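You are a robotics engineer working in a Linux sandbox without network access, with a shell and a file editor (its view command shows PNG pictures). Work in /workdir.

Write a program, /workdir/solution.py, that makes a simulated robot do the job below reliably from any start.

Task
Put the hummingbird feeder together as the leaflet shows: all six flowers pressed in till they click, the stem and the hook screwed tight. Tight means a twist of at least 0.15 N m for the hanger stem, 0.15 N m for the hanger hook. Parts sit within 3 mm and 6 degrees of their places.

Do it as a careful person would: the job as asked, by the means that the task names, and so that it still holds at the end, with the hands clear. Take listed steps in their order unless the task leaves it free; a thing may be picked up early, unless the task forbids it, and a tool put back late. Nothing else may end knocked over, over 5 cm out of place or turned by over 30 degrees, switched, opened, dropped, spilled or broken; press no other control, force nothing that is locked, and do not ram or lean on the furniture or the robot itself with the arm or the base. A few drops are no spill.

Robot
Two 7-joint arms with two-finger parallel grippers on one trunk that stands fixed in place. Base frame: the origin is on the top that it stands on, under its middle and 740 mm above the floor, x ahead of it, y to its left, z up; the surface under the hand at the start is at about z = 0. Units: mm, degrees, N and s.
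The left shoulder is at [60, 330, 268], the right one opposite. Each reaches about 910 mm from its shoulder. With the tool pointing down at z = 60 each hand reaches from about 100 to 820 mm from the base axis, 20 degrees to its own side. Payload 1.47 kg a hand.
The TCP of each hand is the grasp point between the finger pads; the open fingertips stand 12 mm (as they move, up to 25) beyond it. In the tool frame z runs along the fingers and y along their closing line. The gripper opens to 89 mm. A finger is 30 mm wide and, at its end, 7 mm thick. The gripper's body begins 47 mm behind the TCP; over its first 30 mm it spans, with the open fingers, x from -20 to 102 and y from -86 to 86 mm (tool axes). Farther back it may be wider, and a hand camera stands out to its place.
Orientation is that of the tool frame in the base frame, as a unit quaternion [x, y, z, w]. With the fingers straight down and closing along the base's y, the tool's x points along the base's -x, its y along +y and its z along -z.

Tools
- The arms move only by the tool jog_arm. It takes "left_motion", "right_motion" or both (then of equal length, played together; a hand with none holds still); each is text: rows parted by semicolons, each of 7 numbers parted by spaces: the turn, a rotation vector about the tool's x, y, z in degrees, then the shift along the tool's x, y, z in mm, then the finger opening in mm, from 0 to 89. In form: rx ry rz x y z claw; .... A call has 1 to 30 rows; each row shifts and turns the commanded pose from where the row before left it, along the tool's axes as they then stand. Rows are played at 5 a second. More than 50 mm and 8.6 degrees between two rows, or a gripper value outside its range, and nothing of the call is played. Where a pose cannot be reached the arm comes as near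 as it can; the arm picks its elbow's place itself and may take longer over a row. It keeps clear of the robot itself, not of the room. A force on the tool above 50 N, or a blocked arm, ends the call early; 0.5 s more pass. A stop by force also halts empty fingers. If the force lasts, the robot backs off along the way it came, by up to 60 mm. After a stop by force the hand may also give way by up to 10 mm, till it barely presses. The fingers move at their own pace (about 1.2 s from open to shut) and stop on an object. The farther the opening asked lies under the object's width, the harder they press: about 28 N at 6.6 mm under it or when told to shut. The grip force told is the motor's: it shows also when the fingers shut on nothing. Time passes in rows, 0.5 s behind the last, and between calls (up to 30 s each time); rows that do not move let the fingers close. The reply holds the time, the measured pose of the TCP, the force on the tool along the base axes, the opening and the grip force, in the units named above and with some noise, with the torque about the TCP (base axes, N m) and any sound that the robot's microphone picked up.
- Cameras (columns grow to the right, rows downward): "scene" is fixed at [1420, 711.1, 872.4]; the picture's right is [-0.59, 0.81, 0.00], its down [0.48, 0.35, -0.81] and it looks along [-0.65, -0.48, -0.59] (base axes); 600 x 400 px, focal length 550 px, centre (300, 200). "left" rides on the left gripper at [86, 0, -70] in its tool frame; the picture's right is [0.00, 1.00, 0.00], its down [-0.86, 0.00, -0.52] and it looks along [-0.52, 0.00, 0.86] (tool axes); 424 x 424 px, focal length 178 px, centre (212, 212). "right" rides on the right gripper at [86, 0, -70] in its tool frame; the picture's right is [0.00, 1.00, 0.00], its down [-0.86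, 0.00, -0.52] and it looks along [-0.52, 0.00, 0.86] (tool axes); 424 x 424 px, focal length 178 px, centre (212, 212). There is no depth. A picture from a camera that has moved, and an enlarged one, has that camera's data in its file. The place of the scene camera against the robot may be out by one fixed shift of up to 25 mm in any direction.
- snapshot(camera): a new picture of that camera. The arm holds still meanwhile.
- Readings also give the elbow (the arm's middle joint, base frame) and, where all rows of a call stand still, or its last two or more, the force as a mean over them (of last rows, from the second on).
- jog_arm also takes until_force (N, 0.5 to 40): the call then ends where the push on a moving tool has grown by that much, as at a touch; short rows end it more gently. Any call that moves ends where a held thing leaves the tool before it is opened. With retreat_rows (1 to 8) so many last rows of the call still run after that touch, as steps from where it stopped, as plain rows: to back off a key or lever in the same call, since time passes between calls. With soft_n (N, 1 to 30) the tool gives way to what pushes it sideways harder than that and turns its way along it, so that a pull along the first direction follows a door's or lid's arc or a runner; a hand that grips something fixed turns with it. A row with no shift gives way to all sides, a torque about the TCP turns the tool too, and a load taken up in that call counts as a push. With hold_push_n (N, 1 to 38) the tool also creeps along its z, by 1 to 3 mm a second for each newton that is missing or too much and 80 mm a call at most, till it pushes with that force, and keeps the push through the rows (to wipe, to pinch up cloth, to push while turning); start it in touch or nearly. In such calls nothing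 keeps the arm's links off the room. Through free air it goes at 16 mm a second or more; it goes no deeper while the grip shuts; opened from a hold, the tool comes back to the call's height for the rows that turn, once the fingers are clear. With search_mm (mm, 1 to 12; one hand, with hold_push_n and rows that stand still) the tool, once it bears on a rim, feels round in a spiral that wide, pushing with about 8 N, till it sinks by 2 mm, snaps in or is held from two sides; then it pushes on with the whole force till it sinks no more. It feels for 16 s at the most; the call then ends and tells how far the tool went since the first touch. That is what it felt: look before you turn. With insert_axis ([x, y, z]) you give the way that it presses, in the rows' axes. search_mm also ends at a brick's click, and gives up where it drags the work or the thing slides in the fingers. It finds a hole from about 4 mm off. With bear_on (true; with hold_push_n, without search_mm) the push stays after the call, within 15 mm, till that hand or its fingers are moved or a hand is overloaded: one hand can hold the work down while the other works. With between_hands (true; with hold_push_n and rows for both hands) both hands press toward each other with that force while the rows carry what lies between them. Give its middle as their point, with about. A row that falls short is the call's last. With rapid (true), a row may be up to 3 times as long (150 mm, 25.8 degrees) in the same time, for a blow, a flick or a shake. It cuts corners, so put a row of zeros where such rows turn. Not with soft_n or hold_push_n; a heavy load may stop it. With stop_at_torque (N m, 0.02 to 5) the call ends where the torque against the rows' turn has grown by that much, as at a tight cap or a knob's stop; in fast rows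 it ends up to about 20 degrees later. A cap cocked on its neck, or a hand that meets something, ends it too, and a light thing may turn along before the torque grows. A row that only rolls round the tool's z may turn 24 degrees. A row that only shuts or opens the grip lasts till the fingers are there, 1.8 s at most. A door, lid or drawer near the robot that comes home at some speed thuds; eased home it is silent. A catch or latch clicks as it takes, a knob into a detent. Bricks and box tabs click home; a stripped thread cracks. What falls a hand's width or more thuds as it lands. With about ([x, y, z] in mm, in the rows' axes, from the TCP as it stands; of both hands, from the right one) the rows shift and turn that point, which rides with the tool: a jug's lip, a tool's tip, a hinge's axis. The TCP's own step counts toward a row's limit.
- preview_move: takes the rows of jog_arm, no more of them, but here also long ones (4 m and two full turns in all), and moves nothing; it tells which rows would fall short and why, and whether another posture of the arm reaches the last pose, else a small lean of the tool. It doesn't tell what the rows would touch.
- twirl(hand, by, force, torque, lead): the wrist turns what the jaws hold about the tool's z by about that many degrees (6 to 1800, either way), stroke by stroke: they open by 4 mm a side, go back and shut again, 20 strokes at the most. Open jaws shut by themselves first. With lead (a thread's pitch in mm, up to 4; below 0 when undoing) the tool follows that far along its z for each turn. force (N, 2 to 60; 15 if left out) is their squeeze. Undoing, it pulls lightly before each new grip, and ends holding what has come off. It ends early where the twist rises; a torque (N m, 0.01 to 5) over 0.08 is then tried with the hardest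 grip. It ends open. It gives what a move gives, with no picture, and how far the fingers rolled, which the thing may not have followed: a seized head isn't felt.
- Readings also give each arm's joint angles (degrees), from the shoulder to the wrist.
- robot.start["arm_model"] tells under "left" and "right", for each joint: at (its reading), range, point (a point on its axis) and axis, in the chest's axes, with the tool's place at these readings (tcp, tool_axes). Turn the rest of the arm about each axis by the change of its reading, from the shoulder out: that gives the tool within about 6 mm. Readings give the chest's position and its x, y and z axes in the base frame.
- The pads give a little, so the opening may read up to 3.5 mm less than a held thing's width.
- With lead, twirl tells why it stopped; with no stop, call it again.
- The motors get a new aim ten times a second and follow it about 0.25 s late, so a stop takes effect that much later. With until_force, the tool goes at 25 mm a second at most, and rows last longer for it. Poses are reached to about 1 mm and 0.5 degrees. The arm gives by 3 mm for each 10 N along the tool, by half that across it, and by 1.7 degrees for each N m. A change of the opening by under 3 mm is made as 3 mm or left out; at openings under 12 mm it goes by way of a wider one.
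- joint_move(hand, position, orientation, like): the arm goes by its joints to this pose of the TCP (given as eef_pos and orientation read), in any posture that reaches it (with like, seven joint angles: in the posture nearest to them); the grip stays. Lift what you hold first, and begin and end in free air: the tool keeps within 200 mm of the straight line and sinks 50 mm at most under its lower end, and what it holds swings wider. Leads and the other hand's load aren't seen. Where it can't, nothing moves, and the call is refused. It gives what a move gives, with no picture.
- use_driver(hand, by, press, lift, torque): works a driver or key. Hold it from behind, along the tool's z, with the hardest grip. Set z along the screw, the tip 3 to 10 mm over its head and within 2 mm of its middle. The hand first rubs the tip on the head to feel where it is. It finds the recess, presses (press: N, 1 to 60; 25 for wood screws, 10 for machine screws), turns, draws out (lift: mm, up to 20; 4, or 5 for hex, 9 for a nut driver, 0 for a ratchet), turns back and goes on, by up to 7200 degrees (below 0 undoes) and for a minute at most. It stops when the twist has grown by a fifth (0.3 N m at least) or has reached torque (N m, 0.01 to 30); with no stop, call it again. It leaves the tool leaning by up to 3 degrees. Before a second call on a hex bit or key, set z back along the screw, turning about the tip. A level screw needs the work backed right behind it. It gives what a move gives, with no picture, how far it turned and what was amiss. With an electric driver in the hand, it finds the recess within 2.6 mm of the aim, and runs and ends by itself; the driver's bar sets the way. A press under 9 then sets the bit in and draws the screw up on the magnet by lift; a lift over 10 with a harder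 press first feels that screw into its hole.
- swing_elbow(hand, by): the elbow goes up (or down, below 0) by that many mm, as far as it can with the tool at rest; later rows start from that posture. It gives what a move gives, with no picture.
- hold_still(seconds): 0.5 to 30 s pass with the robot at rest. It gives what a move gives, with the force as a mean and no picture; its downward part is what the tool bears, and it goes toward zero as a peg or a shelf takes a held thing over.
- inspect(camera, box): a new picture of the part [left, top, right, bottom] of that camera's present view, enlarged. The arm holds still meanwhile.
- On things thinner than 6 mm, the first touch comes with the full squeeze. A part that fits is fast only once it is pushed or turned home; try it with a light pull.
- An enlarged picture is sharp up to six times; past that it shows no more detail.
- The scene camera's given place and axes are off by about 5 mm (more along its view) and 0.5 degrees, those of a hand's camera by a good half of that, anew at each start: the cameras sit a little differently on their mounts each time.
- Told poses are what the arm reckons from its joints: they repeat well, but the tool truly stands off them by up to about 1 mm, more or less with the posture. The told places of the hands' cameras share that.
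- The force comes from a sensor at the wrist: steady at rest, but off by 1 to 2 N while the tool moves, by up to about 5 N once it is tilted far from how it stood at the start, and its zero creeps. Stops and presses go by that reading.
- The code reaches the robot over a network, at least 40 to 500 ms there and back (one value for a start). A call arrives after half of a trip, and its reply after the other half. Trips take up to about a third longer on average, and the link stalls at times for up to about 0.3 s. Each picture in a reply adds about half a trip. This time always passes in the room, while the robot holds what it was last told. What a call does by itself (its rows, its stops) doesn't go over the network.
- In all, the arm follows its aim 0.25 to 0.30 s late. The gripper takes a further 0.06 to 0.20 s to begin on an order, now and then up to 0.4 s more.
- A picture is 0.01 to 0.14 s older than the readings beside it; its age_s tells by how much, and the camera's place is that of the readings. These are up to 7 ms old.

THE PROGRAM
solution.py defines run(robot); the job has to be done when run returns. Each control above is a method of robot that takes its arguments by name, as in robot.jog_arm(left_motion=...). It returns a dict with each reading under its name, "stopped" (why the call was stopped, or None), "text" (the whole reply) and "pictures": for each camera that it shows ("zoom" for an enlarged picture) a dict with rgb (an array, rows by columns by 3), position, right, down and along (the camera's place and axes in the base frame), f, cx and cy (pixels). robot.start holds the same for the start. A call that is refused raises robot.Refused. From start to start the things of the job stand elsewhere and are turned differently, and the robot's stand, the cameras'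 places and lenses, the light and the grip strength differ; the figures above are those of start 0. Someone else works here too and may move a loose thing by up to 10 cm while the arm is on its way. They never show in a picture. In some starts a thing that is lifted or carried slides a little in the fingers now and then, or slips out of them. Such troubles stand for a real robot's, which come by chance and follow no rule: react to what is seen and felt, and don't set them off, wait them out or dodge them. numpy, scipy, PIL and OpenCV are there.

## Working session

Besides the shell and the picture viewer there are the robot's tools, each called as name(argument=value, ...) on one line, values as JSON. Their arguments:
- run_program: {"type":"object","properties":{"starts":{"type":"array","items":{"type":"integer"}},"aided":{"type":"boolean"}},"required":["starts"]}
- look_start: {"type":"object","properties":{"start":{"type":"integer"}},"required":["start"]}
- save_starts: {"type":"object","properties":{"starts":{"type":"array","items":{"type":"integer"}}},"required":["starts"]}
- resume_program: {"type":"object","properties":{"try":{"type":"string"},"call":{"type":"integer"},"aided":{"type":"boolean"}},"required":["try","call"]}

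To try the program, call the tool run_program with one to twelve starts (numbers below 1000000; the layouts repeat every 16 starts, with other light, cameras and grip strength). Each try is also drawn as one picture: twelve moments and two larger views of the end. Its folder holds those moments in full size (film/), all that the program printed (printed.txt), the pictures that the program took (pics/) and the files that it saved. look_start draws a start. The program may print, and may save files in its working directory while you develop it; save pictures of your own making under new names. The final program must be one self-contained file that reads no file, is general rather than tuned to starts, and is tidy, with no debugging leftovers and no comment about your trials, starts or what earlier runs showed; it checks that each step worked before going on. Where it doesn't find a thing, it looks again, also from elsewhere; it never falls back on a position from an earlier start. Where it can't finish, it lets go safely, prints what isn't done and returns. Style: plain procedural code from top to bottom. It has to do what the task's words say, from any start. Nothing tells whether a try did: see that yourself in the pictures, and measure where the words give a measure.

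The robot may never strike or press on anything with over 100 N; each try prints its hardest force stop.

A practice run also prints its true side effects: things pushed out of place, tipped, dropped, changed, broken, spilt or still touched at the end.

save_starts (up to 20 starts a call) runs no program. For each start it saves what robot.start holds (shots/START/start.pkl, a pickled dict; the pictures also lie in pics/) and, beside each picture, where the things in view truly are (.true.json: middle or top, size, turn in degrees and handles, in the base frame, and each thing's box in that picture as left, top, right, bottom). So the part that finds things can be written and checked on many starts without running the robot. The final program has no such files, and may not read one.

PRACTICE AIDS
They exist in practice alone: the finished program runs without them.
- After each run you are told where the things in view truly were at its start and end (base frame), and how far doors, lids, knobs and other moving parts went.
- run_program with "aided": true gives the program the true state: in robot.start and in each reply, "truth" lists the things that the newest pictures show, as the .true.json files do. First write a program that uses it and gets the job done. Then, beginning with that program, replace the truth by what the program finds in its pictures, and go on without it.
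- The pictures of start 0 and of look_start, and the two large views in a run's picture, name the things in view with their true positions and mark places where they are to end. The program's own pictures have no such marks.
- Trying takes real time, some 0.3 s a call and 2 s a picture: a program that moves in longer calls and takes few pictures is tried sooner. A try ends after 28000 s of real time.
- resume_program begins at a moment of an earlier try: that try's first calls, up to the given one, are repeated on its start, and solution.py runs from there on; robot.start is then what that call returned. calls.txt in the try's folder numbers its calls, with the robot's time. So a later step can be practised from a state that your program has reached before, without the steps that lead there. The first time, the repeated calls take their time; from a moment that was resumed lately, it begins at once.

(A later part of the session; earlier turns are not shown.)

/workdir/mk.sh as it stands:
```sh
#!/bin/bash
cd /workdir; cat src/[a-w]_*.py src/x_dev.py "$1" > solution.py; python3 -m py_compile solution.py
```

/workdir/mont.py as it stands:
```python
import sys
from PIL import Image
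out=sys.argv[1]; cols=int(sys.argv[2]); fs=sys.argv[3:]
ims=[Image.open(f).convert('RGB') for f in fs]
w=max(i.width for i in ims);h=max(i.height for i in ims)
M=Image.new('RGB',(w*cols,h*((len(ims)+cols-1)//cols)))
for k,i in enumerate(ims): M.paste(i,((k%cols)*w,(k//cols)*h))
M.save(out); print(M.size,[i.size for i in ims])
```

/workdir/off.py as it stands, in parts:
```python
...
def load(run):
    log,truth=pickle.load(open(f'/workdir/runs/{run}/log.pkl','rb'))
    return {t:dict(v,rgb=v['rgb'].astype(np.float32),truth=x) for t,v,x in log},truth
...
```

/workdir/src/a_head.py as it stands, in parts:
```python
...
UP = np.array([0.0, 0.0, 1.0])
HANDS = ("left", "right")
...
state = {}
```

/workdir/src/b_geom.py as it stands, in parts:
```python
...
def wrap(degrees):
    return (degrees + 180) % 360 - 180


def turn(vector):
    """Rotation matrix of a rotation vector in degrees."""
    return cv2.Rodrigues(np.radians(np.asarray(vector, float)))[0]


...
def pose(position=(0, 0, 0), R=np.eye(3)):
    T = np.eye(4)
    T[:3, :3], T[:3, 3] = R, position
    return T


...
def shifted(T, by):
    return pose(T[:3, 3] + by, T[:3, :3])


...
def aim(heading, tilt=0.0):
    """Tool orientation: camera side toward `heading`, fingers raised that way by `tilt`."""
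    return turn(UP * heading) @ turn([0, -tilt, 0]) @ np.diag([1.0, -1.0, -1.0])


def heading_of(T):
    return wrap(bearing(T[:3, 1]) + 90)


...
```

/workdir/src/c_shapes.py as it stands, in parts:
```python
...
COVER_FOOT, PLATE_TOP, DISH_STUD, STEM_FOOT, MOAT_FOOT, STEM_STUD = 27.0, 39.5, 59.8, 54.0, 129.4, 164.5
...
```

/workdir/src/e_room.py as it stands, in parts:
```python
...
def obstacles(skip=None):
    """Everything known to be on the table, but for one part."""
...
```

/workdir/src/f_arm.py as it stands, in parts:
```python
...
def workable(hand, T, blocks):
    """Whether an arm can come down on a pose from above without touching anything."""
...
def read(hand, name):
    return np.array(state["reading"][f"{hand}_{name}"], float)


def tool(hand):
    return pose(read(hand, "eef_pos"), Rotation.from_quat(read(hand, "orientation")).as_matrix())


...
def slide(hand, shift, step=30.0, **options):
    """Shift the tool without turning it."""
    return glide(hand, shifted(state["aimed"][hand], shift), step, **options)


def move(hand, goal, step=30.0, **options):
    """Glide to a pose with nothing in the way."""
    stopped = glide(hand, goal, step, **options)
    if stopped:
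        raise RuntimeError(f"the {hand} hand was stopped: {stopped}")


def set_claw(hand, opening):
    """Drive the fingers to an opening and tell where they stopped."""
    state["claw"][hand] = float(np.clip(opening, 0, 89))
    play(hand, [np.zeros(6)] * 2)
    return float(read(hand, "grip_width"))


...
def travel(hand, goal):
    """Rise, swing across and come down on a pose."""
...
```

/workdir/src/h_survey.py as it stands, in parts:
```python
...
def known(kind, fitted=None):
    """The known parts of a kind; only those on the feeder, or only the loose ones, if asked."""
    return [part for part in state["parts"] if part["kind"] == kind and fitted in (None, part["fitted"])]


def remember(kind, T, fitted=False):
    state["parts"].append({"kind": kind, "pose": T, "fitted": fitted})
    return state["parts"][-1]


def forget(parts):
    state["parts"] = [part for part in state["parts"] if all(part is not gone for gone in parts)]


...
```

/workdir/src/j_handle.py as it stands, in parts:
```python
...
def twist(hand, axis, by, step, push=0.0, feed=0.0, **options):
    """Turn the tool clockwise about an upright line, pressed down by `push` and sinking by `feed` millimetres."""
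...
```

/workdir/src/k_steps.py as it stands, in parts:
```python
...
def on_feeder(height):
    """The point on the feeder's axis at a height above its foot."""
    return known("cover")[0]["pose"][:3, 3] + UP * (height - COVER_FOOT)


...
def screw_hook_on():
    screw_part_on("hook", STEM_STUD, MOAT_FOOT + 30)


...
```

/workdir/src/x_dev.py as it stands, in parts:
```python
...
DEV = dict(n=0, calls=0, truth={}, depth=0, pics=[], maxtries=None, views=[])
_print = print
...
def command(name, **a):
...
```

```bash
cd /workdir; sed -n '/find_stud d022/,$p' runs/023_start0/log.txt | cut -c1-190 | grep -v SERIES; grep calibrate runs/021_start*/log.txt | cut -c1-150
```

```text
   [c122 t196] find_stud d022 stud [552.2, -3.9, 62.8] tilt 0.0 agree 0.72 moved [ 0.8 -0.6  0. ] 
   [c125 t202] borne -1.20 z 150.2 j7 -148 
     stop [c127 t205] stopped in row 5 (righ force [552.5  -4.4 141.8] F [0.2, 0.1, -1.3] Tz 0.0
   [c127 t205] lower [552.2  -3.9  62.8] depth 3.5 hd -176 tl 0 
   [c129 t214] twist by 300 z 140.5 j7 134 F [-1.9  0.2  4.1] T [-0.06, 0.08, 0.02] w 19.8 
   [c131 t217] borne -4.00 z 145.3 j7 134 
   [c137 t232] twist by 301 z 140.9 j7 141 F [-2.7 -1.7  7.2] T [-0.02, 0.1, 0.01] w 19.8 
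   [c143 t249] twist by 301 z 141.2 j7 141 F [-2.4 -1.9  7.1] T [-0.05, 0.11, 0.02] w 19.8 
   [c149 t266] twist by 301 z 140.6 j7 140 F [-0.9  0.4  5.9] T [0.01, 0.01, 0.01] w 19.8 
     stop [c155 t284] stopped in row 27 (rig torque [552.6  -4.1 138.8] F [0.4, 0.0, 1.9] Tz 0.04
   [c155 t284] twist by 300 z 138.8 j7 140 F [0.4 0.  1.9] T [0.09, 0.18, 0.04] w 19.8 
     stop [c223 t373] stopped in row 10 (rig force [552.1  -3.8 118. ] F [-0.5, -0.7, 1.2] Tz 0.0
== [c295 t462] free_hands
    [c295 t462] free_hands 1
The feeder is put together.
runs/021_start0/log.txt:   [c25 t40] calibrate right [-1.6, -0.68, 0.1, 0.06, -0.18, 0.25] d002 cover [634.2, -293.1, 11.6] tilt 0.0 agree 0.96 moved 
runs/021_start0/log.txt:   [c58 t94] calibrate left [0.67, 1.17, -0.06, -0.07, 0.52, 0.42] d008 cover [553.0, -5.3, 29.4] tilt 0.0 agree 0.95 moved [ 
runs/021_start12/log.txt:   [c25 t45] calibrate right [0.36, 1.8, 2.57, 0.38, -0.07, 0.27] d002 cover [552.0, -496.9, 12.9] tilt 0.0 agree 0.94 moved 
runs/021_start12/log.txt:   [c58 t104] calibrate left [-0.67, 0.96, 2.76, -0.33, 0.1, -0.22] d008 cover [509.8, -104.6, 28.8] tilt 0.0 agree 0.98 move
runs/021_start2/log.txt:   [c25 t44] calibrate right [1.54, 2.08, -5.11, -0.02, 0.13, 0.09] d002 cover [592.8, -281.3, 12.2] tilt 0.0 agree 0.95 moved
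runs/021_start3/log.txt:   [c25 t38] calibrate right [3.73, -0.75, -3.47, -0.23, -0.12, -0.1] d002 cover [620.0, -445.1, 13.5] tilt 0.0 agree 0.92 mov
runs/021_start3/log.txt:   [c67 t99] calibrate left [1.89, -2.12, -4.35, -0.17, -0.33, -0.25] d008 cover [636.4, -146.8, 29.7] tilt 0.0 agree 0.92 mov
runs/021_start5/log.txt:   [c23 t44] calibrate right [-2.02, 1.97, 3.09, 0.31, -0.15, -0.03] d002 cover [430.9, -422.8, 11.2] tilt 0.0 agree 0.86 move
runs/021_start5/log.txt:   [c56 t105] calibrate left [-1.08, 1.02, 4.0, 0.51, -0.03, 0.45] d008 cover [488.7, -118.0, 27.6] tilt 0.0 agree 0.98 moved 
runs/021_start6/log.txt:   [c25 t45] calibrate right [-2.01, 1.71, 5.47, 0.02, -0.02, 0.43] d002 cover [680.1, -356.2, 11.7] tilt 0.0 agree 0.94 moved
runs/021_start8/log.txt:   [c25 t40] calibrate right [0.03, 0.66, 2.26, 0.27, -0.16, 0.93] d002 cover [576.1, -441.8, 11.0] tilt 0.0 agree 0.90 moved 
runs/021_start8/log.txt:   [c58 t91] calibrate left [0.46, -1.29, 4.47, -0.35, -0.39, 0.95] d008 cover [558.1, -70.8, 26.2] tilt 0.0 agree 0.93 moved 
runs/021_start9/log.txt:   [c25 t45] calibrate right [0.62, -0.98, 5.59, 0.22, -0.04, 0.13] d002 cover [607.6, -365.3, 12.3] tilt 0.0 agree 0.94 moved
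runs/021_start9/log.txt:   [c58 t102] calibrate left [3.51, 0.06, 0.19, -0.15, -0.29, 0.11] d008 cover [588.5, -141.0, 27.7] tilt 0.0 agree 0.90 moved
```

```bash
cd /workdir; cat > e.py <<'E'
def yaws():
    r = command('snapshot', camera='scene'); y = {t['name'].split()[1]: t['yaw'] for t in r['truth']}
    return y.get('stem', np.nan), y.get('dish', np.nan)
def tz(n=4):
    t = []
    for _ in range(n): command("hold_still", seconds=0.5001); t.append(read('right', "ft_torque")[2])
    return np.mean(t)
def series(tag, axis, push, n, by=5):
    z = tz(6); f0 = read('right', 'force')[2]; s0, d0 = yaws(); out = []
    for k in range(n):
        twist('right', axis, by, 8, push=push if k == 0 else 0)
        t = tz(); s, d = yaws()
        out.append('%.2f/%.0fN/z%.1f/s%.0f/d%.0f' % (t - z, read('right', 'force')[2] - f0, tool('right')[2, 3], wrap(s0 - s), wrap(d0 - d)))
    _print(tag, 'rel0', wrap(d0 - s0), 'zero %.2f' % z, ' '.join(out))
def regrip(axis, z, j7):
    set_claw('right', 30); move('right', pose([*axis[:2], z], aim(heading_of(state['aimed']['right']))))
    twist('right', axis, j7 - read('right', 'joint angles')[6], 23); set_claw('right', 0)
def run(robot):
    calls, st, pictures = pickle.load(open('/workdir/runs/023_start0/state_screw_stem_on.pkl', 'rb'))
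    state.update(st, robot=robot, reading=robot.start); state['aimed'] = {h: tool(h) for h in HANDS}; state['claw']['right'] = 9
    axis = np.array([552.4, -4.1, 60])
    regrip(axis, 138, 20); series('A', axis, 6.5, 8)
    slide('right', 6.5 * UP, loaded=True); regrip(axis, 138, 20)
    set_claw('left', 0)
    R = aim(-34, 62); tip = axis * [1, 1, 0] + turn(UP * 146) @ [60, 0, 39.5]
    T = pose(tip - R @ [-15, 0, 24.3], R)
    travel('left', shifted(T, turn(UP * 146) @ [70, 0, 30])); move('left', shifted(T, 8 * UP))
    slide('left', -14 * UP, 3, until_force=3); slide('left', -14 * UP, 3, loaded=True)
    command('hold_still', seconds=0.6); _print('left force', read('left', 'force'))
    series('B', axis, 0, 12)
    regrip(axis, 138, 20); _print(yaws())
    r = command('twirl', hand='right', by=40, force=60, torque=0.3); _print(r['text'][:600], yaws(), read('left', 'force'))
E
./mk.sh e.py
```

```text
(no output)
```

resume_program(try="023_start0", call=155, aided=true)

```text
start 0: the program crashed; ended at 361 s after 67 calls; force stops 0; side effects: hf stem is still touched; picture: runs/024_start0/film.png
truly, at the start (base frame, mm): feeder dish middle [552.0, -6.0, 30.0], turned 171.0 degrees; feeder cover middle [634.0, -293.0, 24.0], turned 106.0 degrees; ant moat middle [480.0, 296.0, 25.0], turned 151.0 degrees; feeder flower middle [600.0, 166.0, 22.0], turned 27.0 degrees; feeder flower middle [569.0, 440.0, 22.0], turned 136.0 degrees; feeder flower middle [364.0, 298.0, 22.0], turned 148.0 degrees; feeder flower middle [365.0, 194.0, 19.0], turned 84.0 degrees; feeder flower middle [446.0, 147.0, 9.0], turned -106.0 degrees; feeder flower middle [664.0, 431.0, 22.0], turned 134.0 degrees; hanger stem middle [450.0, 220.0, 65.0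], turned 90.0 degrees; hanger hook middle [690.0, 279.0, 12.0], turned -108.0 degrees; feeder leaflet middle [202.0, 8.0, 133.0], turned 81.0 degrees; white peg board middle [520.0, 305.0, 12.0], turned 90.0 degrees
truly, at the end (base frame, mm): feeder dish middle [553.0, -4.0, 30.0], turned 113.0 degrees; feeder cover middle [553.0, -5.0, 41.0], turned 77.0 degrees; ant moat middle [480.0, 296.0, 25.0], turned 151.0 degrees; feeder flower middle [600.0, 166.0, 22.0], turned 27.0 degrees; feeder flower middle [569.0, 440.0, 22.0], turned 136.0 degrees; feeder flower middle [364.0, 298.0, 22.0], turned 148.0 degrees; feeder flower middle [365.0, 194.0, 19.0], turned 84.0 degrees; feeder flower middle [446.0, 147.0, 9.0], turned -106.0 degrees; feeder flower middle [664.0, 431.0, 22.0], turned 134.0 degrees; hanger stem middle [553.0, -4.0, 109.0], turned 160.0 degrees; hanger hook middle [690.0, 279.0, 12.0], turned -108.0 degrees; feeder leaflet middle [189.0, 13.0, 133.0], turned 84.0 degrees; white peg board middle [520.0, 305.0, 12.0], turned 90.0 degrees; white cutting board middle [537.0, -344.0, 5.0], turned 95.0 degrees
A rel0 -51.0 zero 0.00 0.03/9N/z137.6/s0/d1 0.09/9N/z137.3/s1/d1 0.13/9N/z137.1/s3/d1 0.12/7N/z137.1/s6/d2 0.10/7N/z136.8/s11/d7 0.07/7N/z136.6/s15/d11 0.06/6N/z136.3/s17/d13 0.07/5N/z136.0/s18/d14
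[c67 t361] The leaflet moved [189.0, 13.0, 133.0] 84.0
Traceback (most recent call last):
  File "solution.py", line 1816, in run
    travel('left', shifted(T, turn(UP * 146) @ [70, 0, 30])); move('left', shifted(T, 8 * UP))
    ~~~~~~^^^^^^^^^^^^^^^^^^^^^^^^^^^^^^^^^^^^^^^^^^^^^^^^^^
  File "solution.py", line 678, in travel
    move(hand, goal, 25)
    ~~~~^^^^^^^^^^^^^^^^
  File "solution.py", line 609, in move
    raise RuntimeError(f"the {hand} hand was stopped: {stopped}")
RuntimeError: the left hand was stopped: stopped in row 9 (left hand): the arm was blocked (hand on something outside); the commanded pose is now the measured one
```

```bash
cd /workdir; python3 - <<'E'
s=open('e.py').read()
a=s.index("    regrip(axis, 138, 20); series('A'")
s=s[:a]+'''    regrip(axis, 138, 20)
    set_claw('left', 0); blocks = obstacles()
    for way in range(140, 30, -10):
        R = aim(way + 180, 62); tip = axis * [1, 1, 0] + turn(UP * way) @ [60, 0, 39.5]
        T = pose(tip - R @ [-15, 0, 24.3], R); A = shifted(T, turn(UP * way) @ [60, 0, 30])
        if workable('left', T, blocks) and workable('left', A, blocks): break
    _print('way', way)
    travel('left', A); move('left', shifted(T, 8 * UP))
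    slide('left', -14 * UP, 3, until_force=3); slide('left', -14 * UP, 3, loaded=True)
    command('hold_still', seconds=0.6); _print('left force', read('left', 'force'), DEV['calls'])
    series('B', axis, 0, 8)
    for step in (3, 6, 12, 23):
        regrip(axis, 138, 20); a = yaws()
        st = twist('right', axis, 69, step, stop_at_torque=0.3); _print('cont', step, a, yaws(), st and st[:30], state['reading']['right_joint angles'][6], read('right', 'ft_torque'))
    regrip(axis, 138, 20); _print(yaws())
    r = command('twirl', hand='right', by=40, force=60, torque=0.3); _print(r['text'][:400], yaws(), read('left', 'force'))
'''
open('e.py','w').write(s)
E
./mk.sh e.py
```

```text
(no output)
```

resume_program(try="023_start0", call=155, aided=true)

```text
start 0: the program ran to its end; ended at 415 s after 101 calls; force stops 0; side effects: hf cover is still touched; picture: runs/025_start0/film.png
truly, at the start (base frame, mm): feeder dish middle [552.0, -6.0, 30.0], turned 171.0 degrees; feeder cover middle [634.0, -293.0, 24.0], turned 106.0 degrees; ant moat middle [480.0, 296.0, 25.0], turned 151.0 degrees; feeder flower middle [600.0, 166.0, 22.0], turned 27.0 degrees; feeder flower middle [569.0, 440.0, 22.0], turned 136.0 degrees; feeder flower middle [364.0, 298.0, 22.0], turned 148.0 degrees; feeder flower middle [365.0, 194.0, 19.0], turned 84.0 degrees; feeder flower middle [446.0, 147.0, 9.0], turned -106.0 degrees; feeder flower middle [664.0, 431.0, 22.0], turned 134.0 degrees; hanger stem middle [450.0, 220.0, 65.0], turned 90.0 degrees; hanger hook middle [690.0, 279.0, 12.0], turned -108.0 degrees; feeder leaflet middle [202.0, 8.0, 133.0], turned 81.0 degrees; white peg board middle [520.0, 305.0, 12.0], turned 90.0 degrees
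truly, at the end (base frame, mm): feeder dish middle [549.0, -8.0, 30.0], turned 118.0 degrees; feeder cover middle [549.0, -9.0, 41.0], turned 82.0 degrees; ant moat middle [480.0, 296.0, 25.0], turned 151.0 degrees; feeder flower middle [600.0, 166.0, 22.0], turned 27.0 degrees; feeder flower middle [569.0, 440.0, 22.0], turned 136.0 degrees; feeder flower middle [364.0, 298.0, 22.0], turned 148.0 degrees; feeder flower middle [365.0, 194.0, 19.0], turned 84.0 degrees; feeder flower middle [446.0, 147.0, 9.0], turned -106.0 degrees; feeder flower middle [664.0, 431.0, 22.0], turned 134.0 degrees; hanger stem middle [549.0, -8.0, 109.0], turned 162.0 degrees; hanger hook middle [690.0, 279.0, 12.0], turned -108.0 degrees; white peg board middle [520.0, 305.0, 12.0], turned 90.0 degrees; feeder leaflet middle [202.0, 8.0, 133.0], turned 81.0 degrees; white cutting board middle [537.0, -344.0, 5.0], turned 95.0 degrees
way 110
left force [-5.3  5.1 25.9] 11
B rel0 -52.0 zero -0.01 0.01/0N/z137.9/s5/d0 0.06/-0N/z137.9/s7/d0 0.11/0N/z138.1/s7/d0 0.12/0N/z138.1/s8/d0 0.08/0N/z138.1/s8/d0 0.11/0N/z138.1/s8/d0 0.02/0N/z138.1/s8/d0 0.15/0N/z138.1/s8/d1
cont 3 (170.0, 126.0) (167.0, 123.0) None 87.9 [-0.   0.1  0.1]
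cont 6 (167.0, 123.0) (166.0, 122.0) None 88.3 [-0.   0.1  0.2]
cont 12 (166.0, 122.0) (165.0, 121.0) None 89.1 [0.  0.1 0.1]
cont 23 (165.0, 121.0) (163.0, 119.0) None 88.2 [-0.1  0.1  0.1]
(165.0, 121.0)
time: 414.5
left_eef_pos: [532.4, 63.5, 64.4]
left_orientation: [0.693, -0.492, 0.435, 0.298]
left_force: [4.4, -0.6, 20.3]
left_mean force: [4.38, -0.47, 20.44]
left_ft_torque: [-0.47, 0.09, -0.48]
left_grip_width: 0.0
left_finger_force: 21.7
left_joint angles: [10.1, 25.1, 4.9, 129.6, 109.8, 49.9, -155.0]
left_elbow: [228.0, 295.0, 511.0]
right_eef_pos: [550.8, -7.0, 138.8]
right_orientation: [0 (162.0, 118.0) [ 4.4 -0.6 20.3]
```

```bash
cd /workdir; python3 - <<'E'
s=open('e.py').read()
a=s.index("    series('B'")
s=s[:a]+'''    twist('right', axis, 69, 6); _print('collar', yaws())
    for opening, push in ((15, 14), (15, 27)):
        set_claw('right', 30); move('right', pose([*axis[:2], 162], aim(heading_of(state['aimed']['right']))))
        twist('right', axis, 20 - read('right', 'joint angles')[6], 23); set_claw('right', opening)
        slide('right', -14 * UP, 3, until_force=3); _print('touch', tool('right')[2, 3])
        series('TOP', axis, push, 5, 10); slide('right', push * UP, loaded=True)
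    set_claw('right', 42); move('right', shifted(tool('right'), 70 * UP))
    slide('left', 25 * UP, loaded=True); move('left', A)
    remember('stem', pose(on_feeder(STEM_FOOT)), True); forget(known('stem', False))
    _print('before hook', yaws(), DEV['calls'])
    screw_hook_on()
def tighten(hand, axis):
    _print('tighten at', DEV['calls'])
    series('HOOK', axis, 17, 14); slide(hand, 17 * UP, loaded=True); return True
'''
s=s.replace("return y.get('stem', np.nan), y.get('dish', np.nan)","DEV['hk'] = y.get('hook', np.nan); return y.get('stem', np.nan), y.get('dish', np.nan)")
s=s.replace("s0, d0 = yaws(); out = []","s0, d0 = yaws(); h0 = DEV['hk']; out = []").replace("/d%.0f' %","/d%.0f/h%.0f' %").replace("wrap(d0 - d)))","wrap(d0 - d), wrap(h0 - DEV['hk'])))")
open('e.py','w').write(s)
E
./mk.sh e.py
```

```text
(no output)
```

resume_program(try="023_start0", call=155, aided=true)

```text
start 0: the program crashed; ended at 417 s after 109 calls; force stops 0; side effects: none; picture: runs/026_start0/film.png
truly, at the start (base frame, mm): feeder dish middle [552.0, -6.0, 30.0], turned 171.0 degrees; feeder cover middle [634.0, -293.0, 24.0], turned 106.0 degrees; ant moat middle [480.0, 296.0, 25.0], turned 151.0 degrees; feeder flower middle [600.0, 166.0, 22.0], turned 27.0 degrees; feeder flower middle [569.0, 440.0, 22.0], turned 136.0 degrees; feeder flower middle [364.0, 298.0, 22.0], turned 148.0 degrees; feeder flower middle [365.0, 194.0, 19.0], turned 84.0 degrees; feeder flower middle [446.0, 147.0, 9.0], turned -106.0 degrees; feeder flower middle [664.0, 431.0, 22.0], turned 134.0 degrees; hanger stem middle [450.0, 220.0, 65.0], turned 90.0 degrees; hanger hook middle [690.0, 279.0, 12.0], turned -108.0 degrees; feeder leaflet middle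 [202.0, 8.0, 133.0], turned 81.0 degrees; white peg board middle [520.0, 305.0, 12.0], turned 90.0 degrees
truly, at the end (base frame, mm): feeder dish middle [549.0, 0.0, 30.0], turned 121.0 degrees; feeder cover middle [549.0, -1.0, 41.0], turned 85.0 degrees; ant moat middle [480.0, 296.0, 25.0], turned 151.0 degrees; feeder flower middle [600.0, 166.0, 22.0], turned 27.0 degrees; feeder flower middle [569.0, 440.0, 22.0], turned 136.0 degrees; feeder flower middle [364.0, 298.0, 22.0], turned 148.0 degrees; feeder flower middle [365.0, 194.0, 19.0], turned 84.0 degrees; feeder flower middle [446.0, 147.0, 9.0], turned -106.0 degrees; feeder flower middle [664.0, 431.0, 22.0], turned 134.0 degrees; hanger stem middle [549.0, 0.0, 109.0], turned 156.0 degrees; hanger hook middle [690.0, 279.0, 12.0], turned -108.0 degrees; white peg board middle [520.0, 305.0, 12.0], turned 90.0 degrees; feeder leaflet middle [202.0, 8.0, 133.0], turned 81.0 degrees; white cutting board middle [537.0, -344.0, 5.0], turned 95.0 degrees
way 110
left force [-6.2  4.5 25.7] 11
collar (170.0, 125.0)
touch 154.4
TOP rel0 -45.0 zero 0.00 -0.02/19N/z154.1/s0/d0/h0 0.03/16N/z153.9/s1/d0/h0 0.04/19N/z154.2/s5/d0/h0 0.06/16N/z154.1/s7/d0/h0 0.05/18N/z154.3/s10/d0/h0
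touch 154.4
TOP rel0 -35.0 zero -0.00 0.04/36N/z154.2/s-1/d0/h0 0.09/23N/z145.2/s-1/d0/h0 0.08/24N/z145.0/s0/d0/h0 0.10/24N/z144.5/s1/d2/h0 0.06/22N/z143.5/s2/d2/h0
before hook (156.0, 121.0) 104
Traceback (most recent call last):
  File "solution.py", line 1831, in run
    screw_hook_on()
    ~~~~~~~~~~~~~^^
  File "solution.py", line 1609, in screw_hook_on
    screw_part_on("hook", STEM_STUD, MOAT_FOOT + 30)
    ~~~~~~~~~~~~~^^^^^^^^^^^^^^^^^^^^^^^^^^^^^^^^^^^
  File "solution.py", line 1614, in screw_part_on
    locate("right", known("cover")[0])
    ~~~~~~^^^^^^^^^^^^^^^^^^^^^^^^^^^^
  File "solution.py", line 1735, in g
    try: out = f(*a, **k)
               ~^^^^^^^^^
  File "solution.py", line 983, in locate
    view = portrait(hand, dict(part, pose=rough))
  File "solution.py", line 802, in portrait
    return prepared(close_up(hand, middle_of(part), size), part["kind"], middle_of(part), part)
                    ~~~~~~~~^^^^^^^^^^^^^^^^^^^^^^^^^^^^^
  File "solution.py", line 710, in close_up
    view = as_view(hand, state["robot"].start["pictures"][hand])
                         ~~~~~~~~~~~~~~~~~~~~~~~~~~~~~~~~^^^^^^
KeyError: 'right'
```

```bash
cd /workdir; python3 - <<'E'
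s=open('e.py').read()
s=s.replace("((15, 14), (15, 27))","()")
s=s.replace("state['claw']['right'] = 9","state['claw']['right'] = 9; robot.start = dict(robot.start, pictures=pictures)")
s=s.replace("series('HOOK', axis, 17, 14)","series('HOOK', axis, 20, 18)")
open('e.py','w').write(s)
E
./mk.sh e.py
```

```text
(no output)
```

resume_program(try="023_start0", call=155, aided=true)

```text
start 0: the program crashed; ended at 438 s after 88 calls; force stops 0; side effects: hf hook is still touched; picture: runs/027_start0/film.png
truly, at the start (base frame, mm): feeder dish middle [552.0, -6.0, 30.0], turned 171.0 degrees; feeder cover middle [634.0, -293.0, 24.0], turned 106.0 degrees; ant moat middle [480.0, 296.0, 25.0], turned 151.0 degrees; feeder flower middle [600.0, 166.0, 22.0], turned 27.0 degrees; feeder flower middle [569.0, 440.0, 22.0], turned 136.0 degrees; feeder flower middle [364.0, 298.0, 22.0], turned 148.0 degrees; feeder flower middle [365.0, 194.0, 19.0], turned 84.0 degrees; feeder flower middle [446.0, 147.0, 9.0], turned -106.0 degrees; feeder flower middle [664.0, 431.0, 22.0], turned 134.0 degrees; hanger stem middle [450.0, 220.0, 65.0], turned 90.0 degrees; hanger hook middle [690.0, 279.0, 12.0], turned -108.0 degrees; feeder leaflet middle [202.0, 8.0, 133.0], turned 81.0 degrees; white peg board middle [520.0, 305.0, 12.0], turned 90.0 degrees
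truly, at the end (base frame, mm): feeder dish middle [553.0, -5.0, 30.0], turned 125.0 degrees; feeder cover middle [554.0, -6.0, 41.0], turned 90.0 degrees; ant moat middle [480.0, 296.0, 25.0], turned 151.0 degrees; feeder flower middle [600.0, 166.0, 22.0], turned 27.0 degrees; feeder flower middle [569.0, 440.0, 22.0], turned 136.0 degrees; feeder flower middle [364.0, 298.0, 22.0], turned 148.0 degrees; feeder flower middle [365.0, 194.0, 19.0], turned 84.0 degrees; feeder flower middle [446.0, 147.0, 9.0], turned -106.0 degrees; feeder flower middle [664.0, 431.0, 22.0], turned 134.0 degrees; hanger stem middle [553.0, -5.0, 109.0], turned 170.0 degrees; hanger hook middle [596.0, -24.0, 234.0], turned 156.0 degrees; white cutting board middle [537.0, -344.0, 5.0], turned 95.0 degrees; white peg board middle [520.0, 305.0, 12.0], turned 90.0 degrees; feeder leaflet middle [202.0, 8.0, 133.0], turned 81.0 degrees
way 110
left force [-6.3  4.6 25.8] 11
collar (170.0, 125.0)
before hook (170.0, 125.0) 18
Traceback (most recent call last):
  File "solution.py", line 1831, in run
    screw_hook_on()
    ~~~~~~~~~~~~~^^
  File "solution.py", line 1609, in screw_hook_on
    screw_part_on("hook", STEM_STUD, MOAT_FOOT + 30)
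    ~~~~~~~~~~~~~^^^^^^^^^^^^^^^^^^^^^^^^^^^^^^^^^^^
  File "solution.py", line 1623, in screw_part_on
    axis = start_thread(hand, find_stud(hand, on_feeder(stud_height), (known("stem", True) or [None])[0]))
                              ~~~~~~~~~^^^^^^^^^^^^^^^^^^^^^^^^^^^^^^^^^^^^^^^^^^^^^^^^^^^^^^^^^^^^^^^^^^
  File "solution.py", line 1735, in g
    try: out = f(*a, **k)
               ~^^^^^^^^^
  File "solution.py", line 1426, in find_stud
    raise RuntimeError("the stud is not to be seen in its place")
RuntimeError: the stud is not to be seen in its place
```

```bash
cd /workdir; cut -c1-180 runs/027_start0/log.txt; python3 mont.py v/a.png 3 $(ls runs/027_start0/d*.jpg | tail -n 3)
```

```text
     stop [c9 t301] stopped in row 5 (left force [526.9  65.9  64.8] F [4.4, -0.6, -0.8] Tz -0.5
   [c12 t307] twist by 69 z 138.8 j7 93 F [ 0.3 -0.4  0.1] T [-0.01, 0.07, 0.17] w 19.8 
   [c24 t323] locate right d001 cover [554.4, -5.1, 30.0] tilt 0.0 agree 0.94 moved [ 0.  -0.1 -0. ] TRUE d=[ 0.4  0.9 -1.2] tilt 0 
   [c32 t337] examine d003 flower [663.9, 431.0, 12.0] tilt 1.3 agree 0.95 TRUE d=[ 0.  -0.2  1.5] tilt 0 
   [c36 t344] examine d004 hook [715.7, 270.9, 12.3] tilt 86.8 agree 0.83 TRUE d=[ 0.4 -0.7  1.8] tilt 87 
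   [c40 t352] examine d005 flower [599.2, 165.7, 12.0] tilt 2.4 agree 0.95 TRUE d=[-0.3 -0.3  1.6] tilt 0 
   [c44 t359] examine d006 flower [569.5, 440.1, 12.8] tilt 1.0 agree 0.95 TRUE d=[ 0.4 -0.1  2.3] tilt 0 
   [c48 t366] examine d007 flower [438.8, 152.7, 5.5] tilt 58.7 agree 0.91 TRUE d=[ 0.7 -0.3  2.5] tilt 58 
   [c52 t373] examine d008 flower [363.6, 298.0, 12.5] tilt 0.7 agree 0.95 TRUE d=[-0.3 -0.   2.1] tilt 0 
   [c56 t380] examine d009 flower [373.7, 193.1, 15.0] tilt 58.8 agree 0.96 TRUE d=[-1.2 -0.1  2. ] tilt 59 
   [c60 t386] examine d010 moat [480.1, 296.0, 12.1] tilt 0.5 agree 0.97 TRUE d=[-0.  -0.1  2.1] tilt 0 
   [c68 t401] pick left (5.6, -84, -8, 6) w 22.0 hd -16 tl 3 d011 hook [715.4, 270.5, 12.1] tilt 86.3 agree 0.89 moved [-0.3 -0.4 -0.1] 
   [c69 t401] measure_held d012 hook agree 0.93 shift(tool) [0.1 0.3 0.2] axis change 0.4 w 22.0 TRUE d=[ 0.  -0.6  1.2] tilt 87 
   [c75 t414] measure_held d013 hook agree 0.92 shift(tool) [ 0.1 -0.1 -0.1] axis change 0.1 w 22.0 TRUE d=[-1.3  1.3  0.1] tilt 31 
   [c83 t425] measure_held d014 hook agree 0.87 shift(tool) [ 0.4  0.2 -0.3] axis change 0.8 w 4.9 TRUE d=[ 0.2  0.5 -0.4] tilt 31 
   [c85 t434] hand_over  
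   [c87 t437] measure_held d015 hook agree 0.88 shift(tool) [ 0.1  0.1 -0. ] axis change 0.4 w 4.9 TRUE d=[ 0.4  0.6 -0.4] tilt 1 
   [c88 t437] find_stud FAILED d016 agree 0.27
(2544, 424) [(848, 424), (424, 424), (424, 424)]
```

View /workdir/v/a.png

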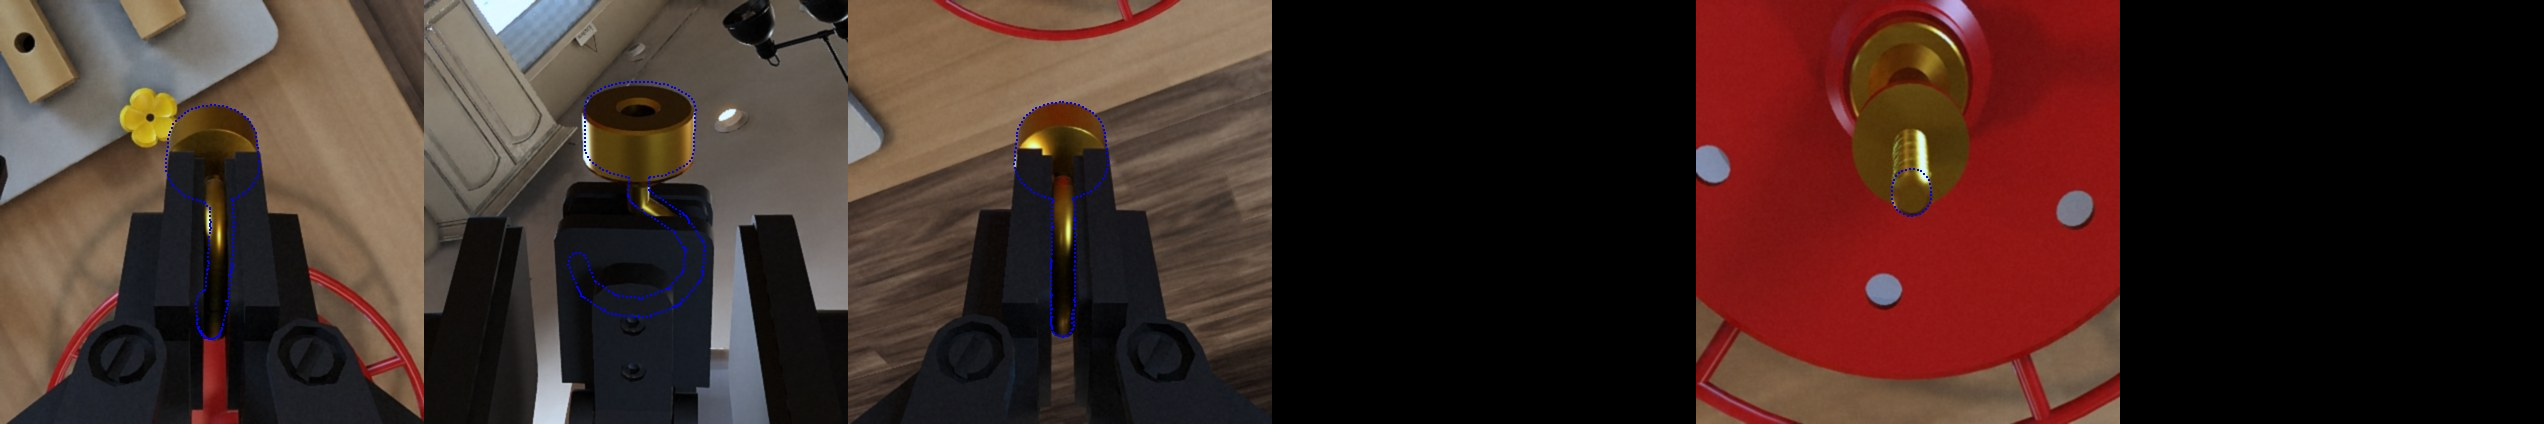

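```bash
cd /workdir && ls src && wc -l src/* && cat mk.sh && cat e.py && ls runs | tail -30
```

```text
a_head.py
b_geom.py
c_shapes.py
d_fit.py
e_room.py
f_arm.py
g_see.py
h_survey.py
i_plan.py
j_handle.py
k_steps.py
x_dev.py
   21 src/a_head.py
   69 src/b_geom.py
   69 src/c_shapes.py
  209 src/d_fit.py
   96 src/e_room.py
  221 src/f_arm.py
  136 src/g_see.py
  283 src/h_survey.py
  145 src/i_plan.py
  260 src/j_handle.py
  174 src/k_steps.py
  106 src/x_dev.py
 1789 total
#!/bin/bash
cd /workdir; cat src/[a-w]_*.py src/x_dev.py "$1" > solution.py; python3 -m py_compile solution.py
def yaws():
    r = command('snapshot', camera='scene'); y = {t['name'].split()[1]: t['yaw'] for t in r['truth']}
    DEV['hk'] = y.get('hook', np.nan); return y.get('stem', np.nan), y.get('dish', np.nan)
def tz(n=4):
    t = []
    for _ in range(n): command("hold_still", seconds=0.5001); t.append(read('right', "ft_torque")[2])
    return np.mean(t)
def series(tag, axis, push, n, by=5):
    z = tz(6); f0 = read('right', 'force')[2]; s0, d0 = yaws(); h0 = DEV['hk']; out = []
    for k in range(n):
        twist('right', axis, by, 8, push=push if k == 0 else 0)
        t = tz(); s, d = yaws()
        out.append('%.2f/%.0fN/z%.1f/s%.0f/d%.0f/h%.0f' % (t - z, read('right', 'force')[2] - f0, tool('right')[2, 3], wrap(s0 - s), wrap(d0 - d), wrap(h0 - DEV['hk'])))
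    _print(tag, 'rel0', wrap(d0 - s0), 'zero %.2f' % z, ' '.join(out))
def regrip(axis, z, j7):
    set_claw('right', 30); move('right', pose([*axis[:2], z], aim(heading_of(state['aimed']['right']))))
    twist('right', axis, j7 - read('right', 'joint angles')[6], 23); set_claw('right', 0)
def run(robot):
    calls, st, pictures = pickle.load(open('/workdir/runs/023_start0/state_screw_stem_on.pkl', 'rb'))
    state.update(st, robot=robot, reading=robot.start); state['aimed'] = {h: tool(h) for h in HANDS}; state['claw']['right'] = 9; robot.start = dict(robot.start, pictures=pictures)
    axis = np.array([552.4, -4.1, 60])
    regrip(axis, 138, 20)
    set_claw('left', 0); blocks = obstacles()
    for way in range(140, 30, -10):
        R = aim(way + 180, 62); tip = axis * [1, 1, 0] + turn(UP * way) @ [60, 0, 39.5]
        T = pose(tip - R @ [-15, 0, 24.3], R); A = shifted(T, turn(UP * way) @ [60, 0, 30])
        if workable('left', T, blocks) and workable('left', A, blocks): break
    _print('way', way)
    travel('left', A); move('left', shifted(T, 8 * UP))
    slide('left', -14 * UP, 3, until_force=3); slide('left', -14 * UP, 3, loaded=True)
    command('hold_still', seconds=0.6); _print('left force', read('left', 'force'), DEV['calls'])
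    twist('right', axis, 69, 6); _print('collar', yaws())
    for opening, push in ():
        set_claw('right', 30); move('right', pose([*axis[:2], 162], aim(heading_of(state['aimed']['right']))))
        twist('right', axis, 20 - read('right', 'joint angles')[6], 23); set_claw('right', opening)
        slide('right', -14 * UP, 3, until_force=3); _print('touch', tool('right')[2, 3])
        series('TOP', axis, push, 5, 10); slide('right', push * UP, loaded=True)
    set_claw('right', 42); move('right', shifted(tool('right'), 70 * UP))
    slide('left', 25 * UP, loaded=True); move('left', A)
    remember('stem', pose(on_feeder(STEM_FOOT)), True); forget(known('stem', False))
    _print('before hook', yaws(), DEV['calls'])
    screw_hook_on()
def tighten(hand, axis):
    _print('tighten at', DEV['calls'])
    series('HOOK', axis, 20, 18); slide(hand, 17 * UP, loaded=True); return True
019_start21
019_start23
019_start24
019_start26
019_start27
019_start28
019_start29
019_start30
019_start31
019_start32
020_start12
020_start8
021_start0
021_start12
021_start2
021_start3
021_start5
021_start6
021_start8
021_start9
022_start5
022_start8
023_start0
023_start2
023_start5
023_start6
024_start0
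025_start0
026_start0
027_start0
```

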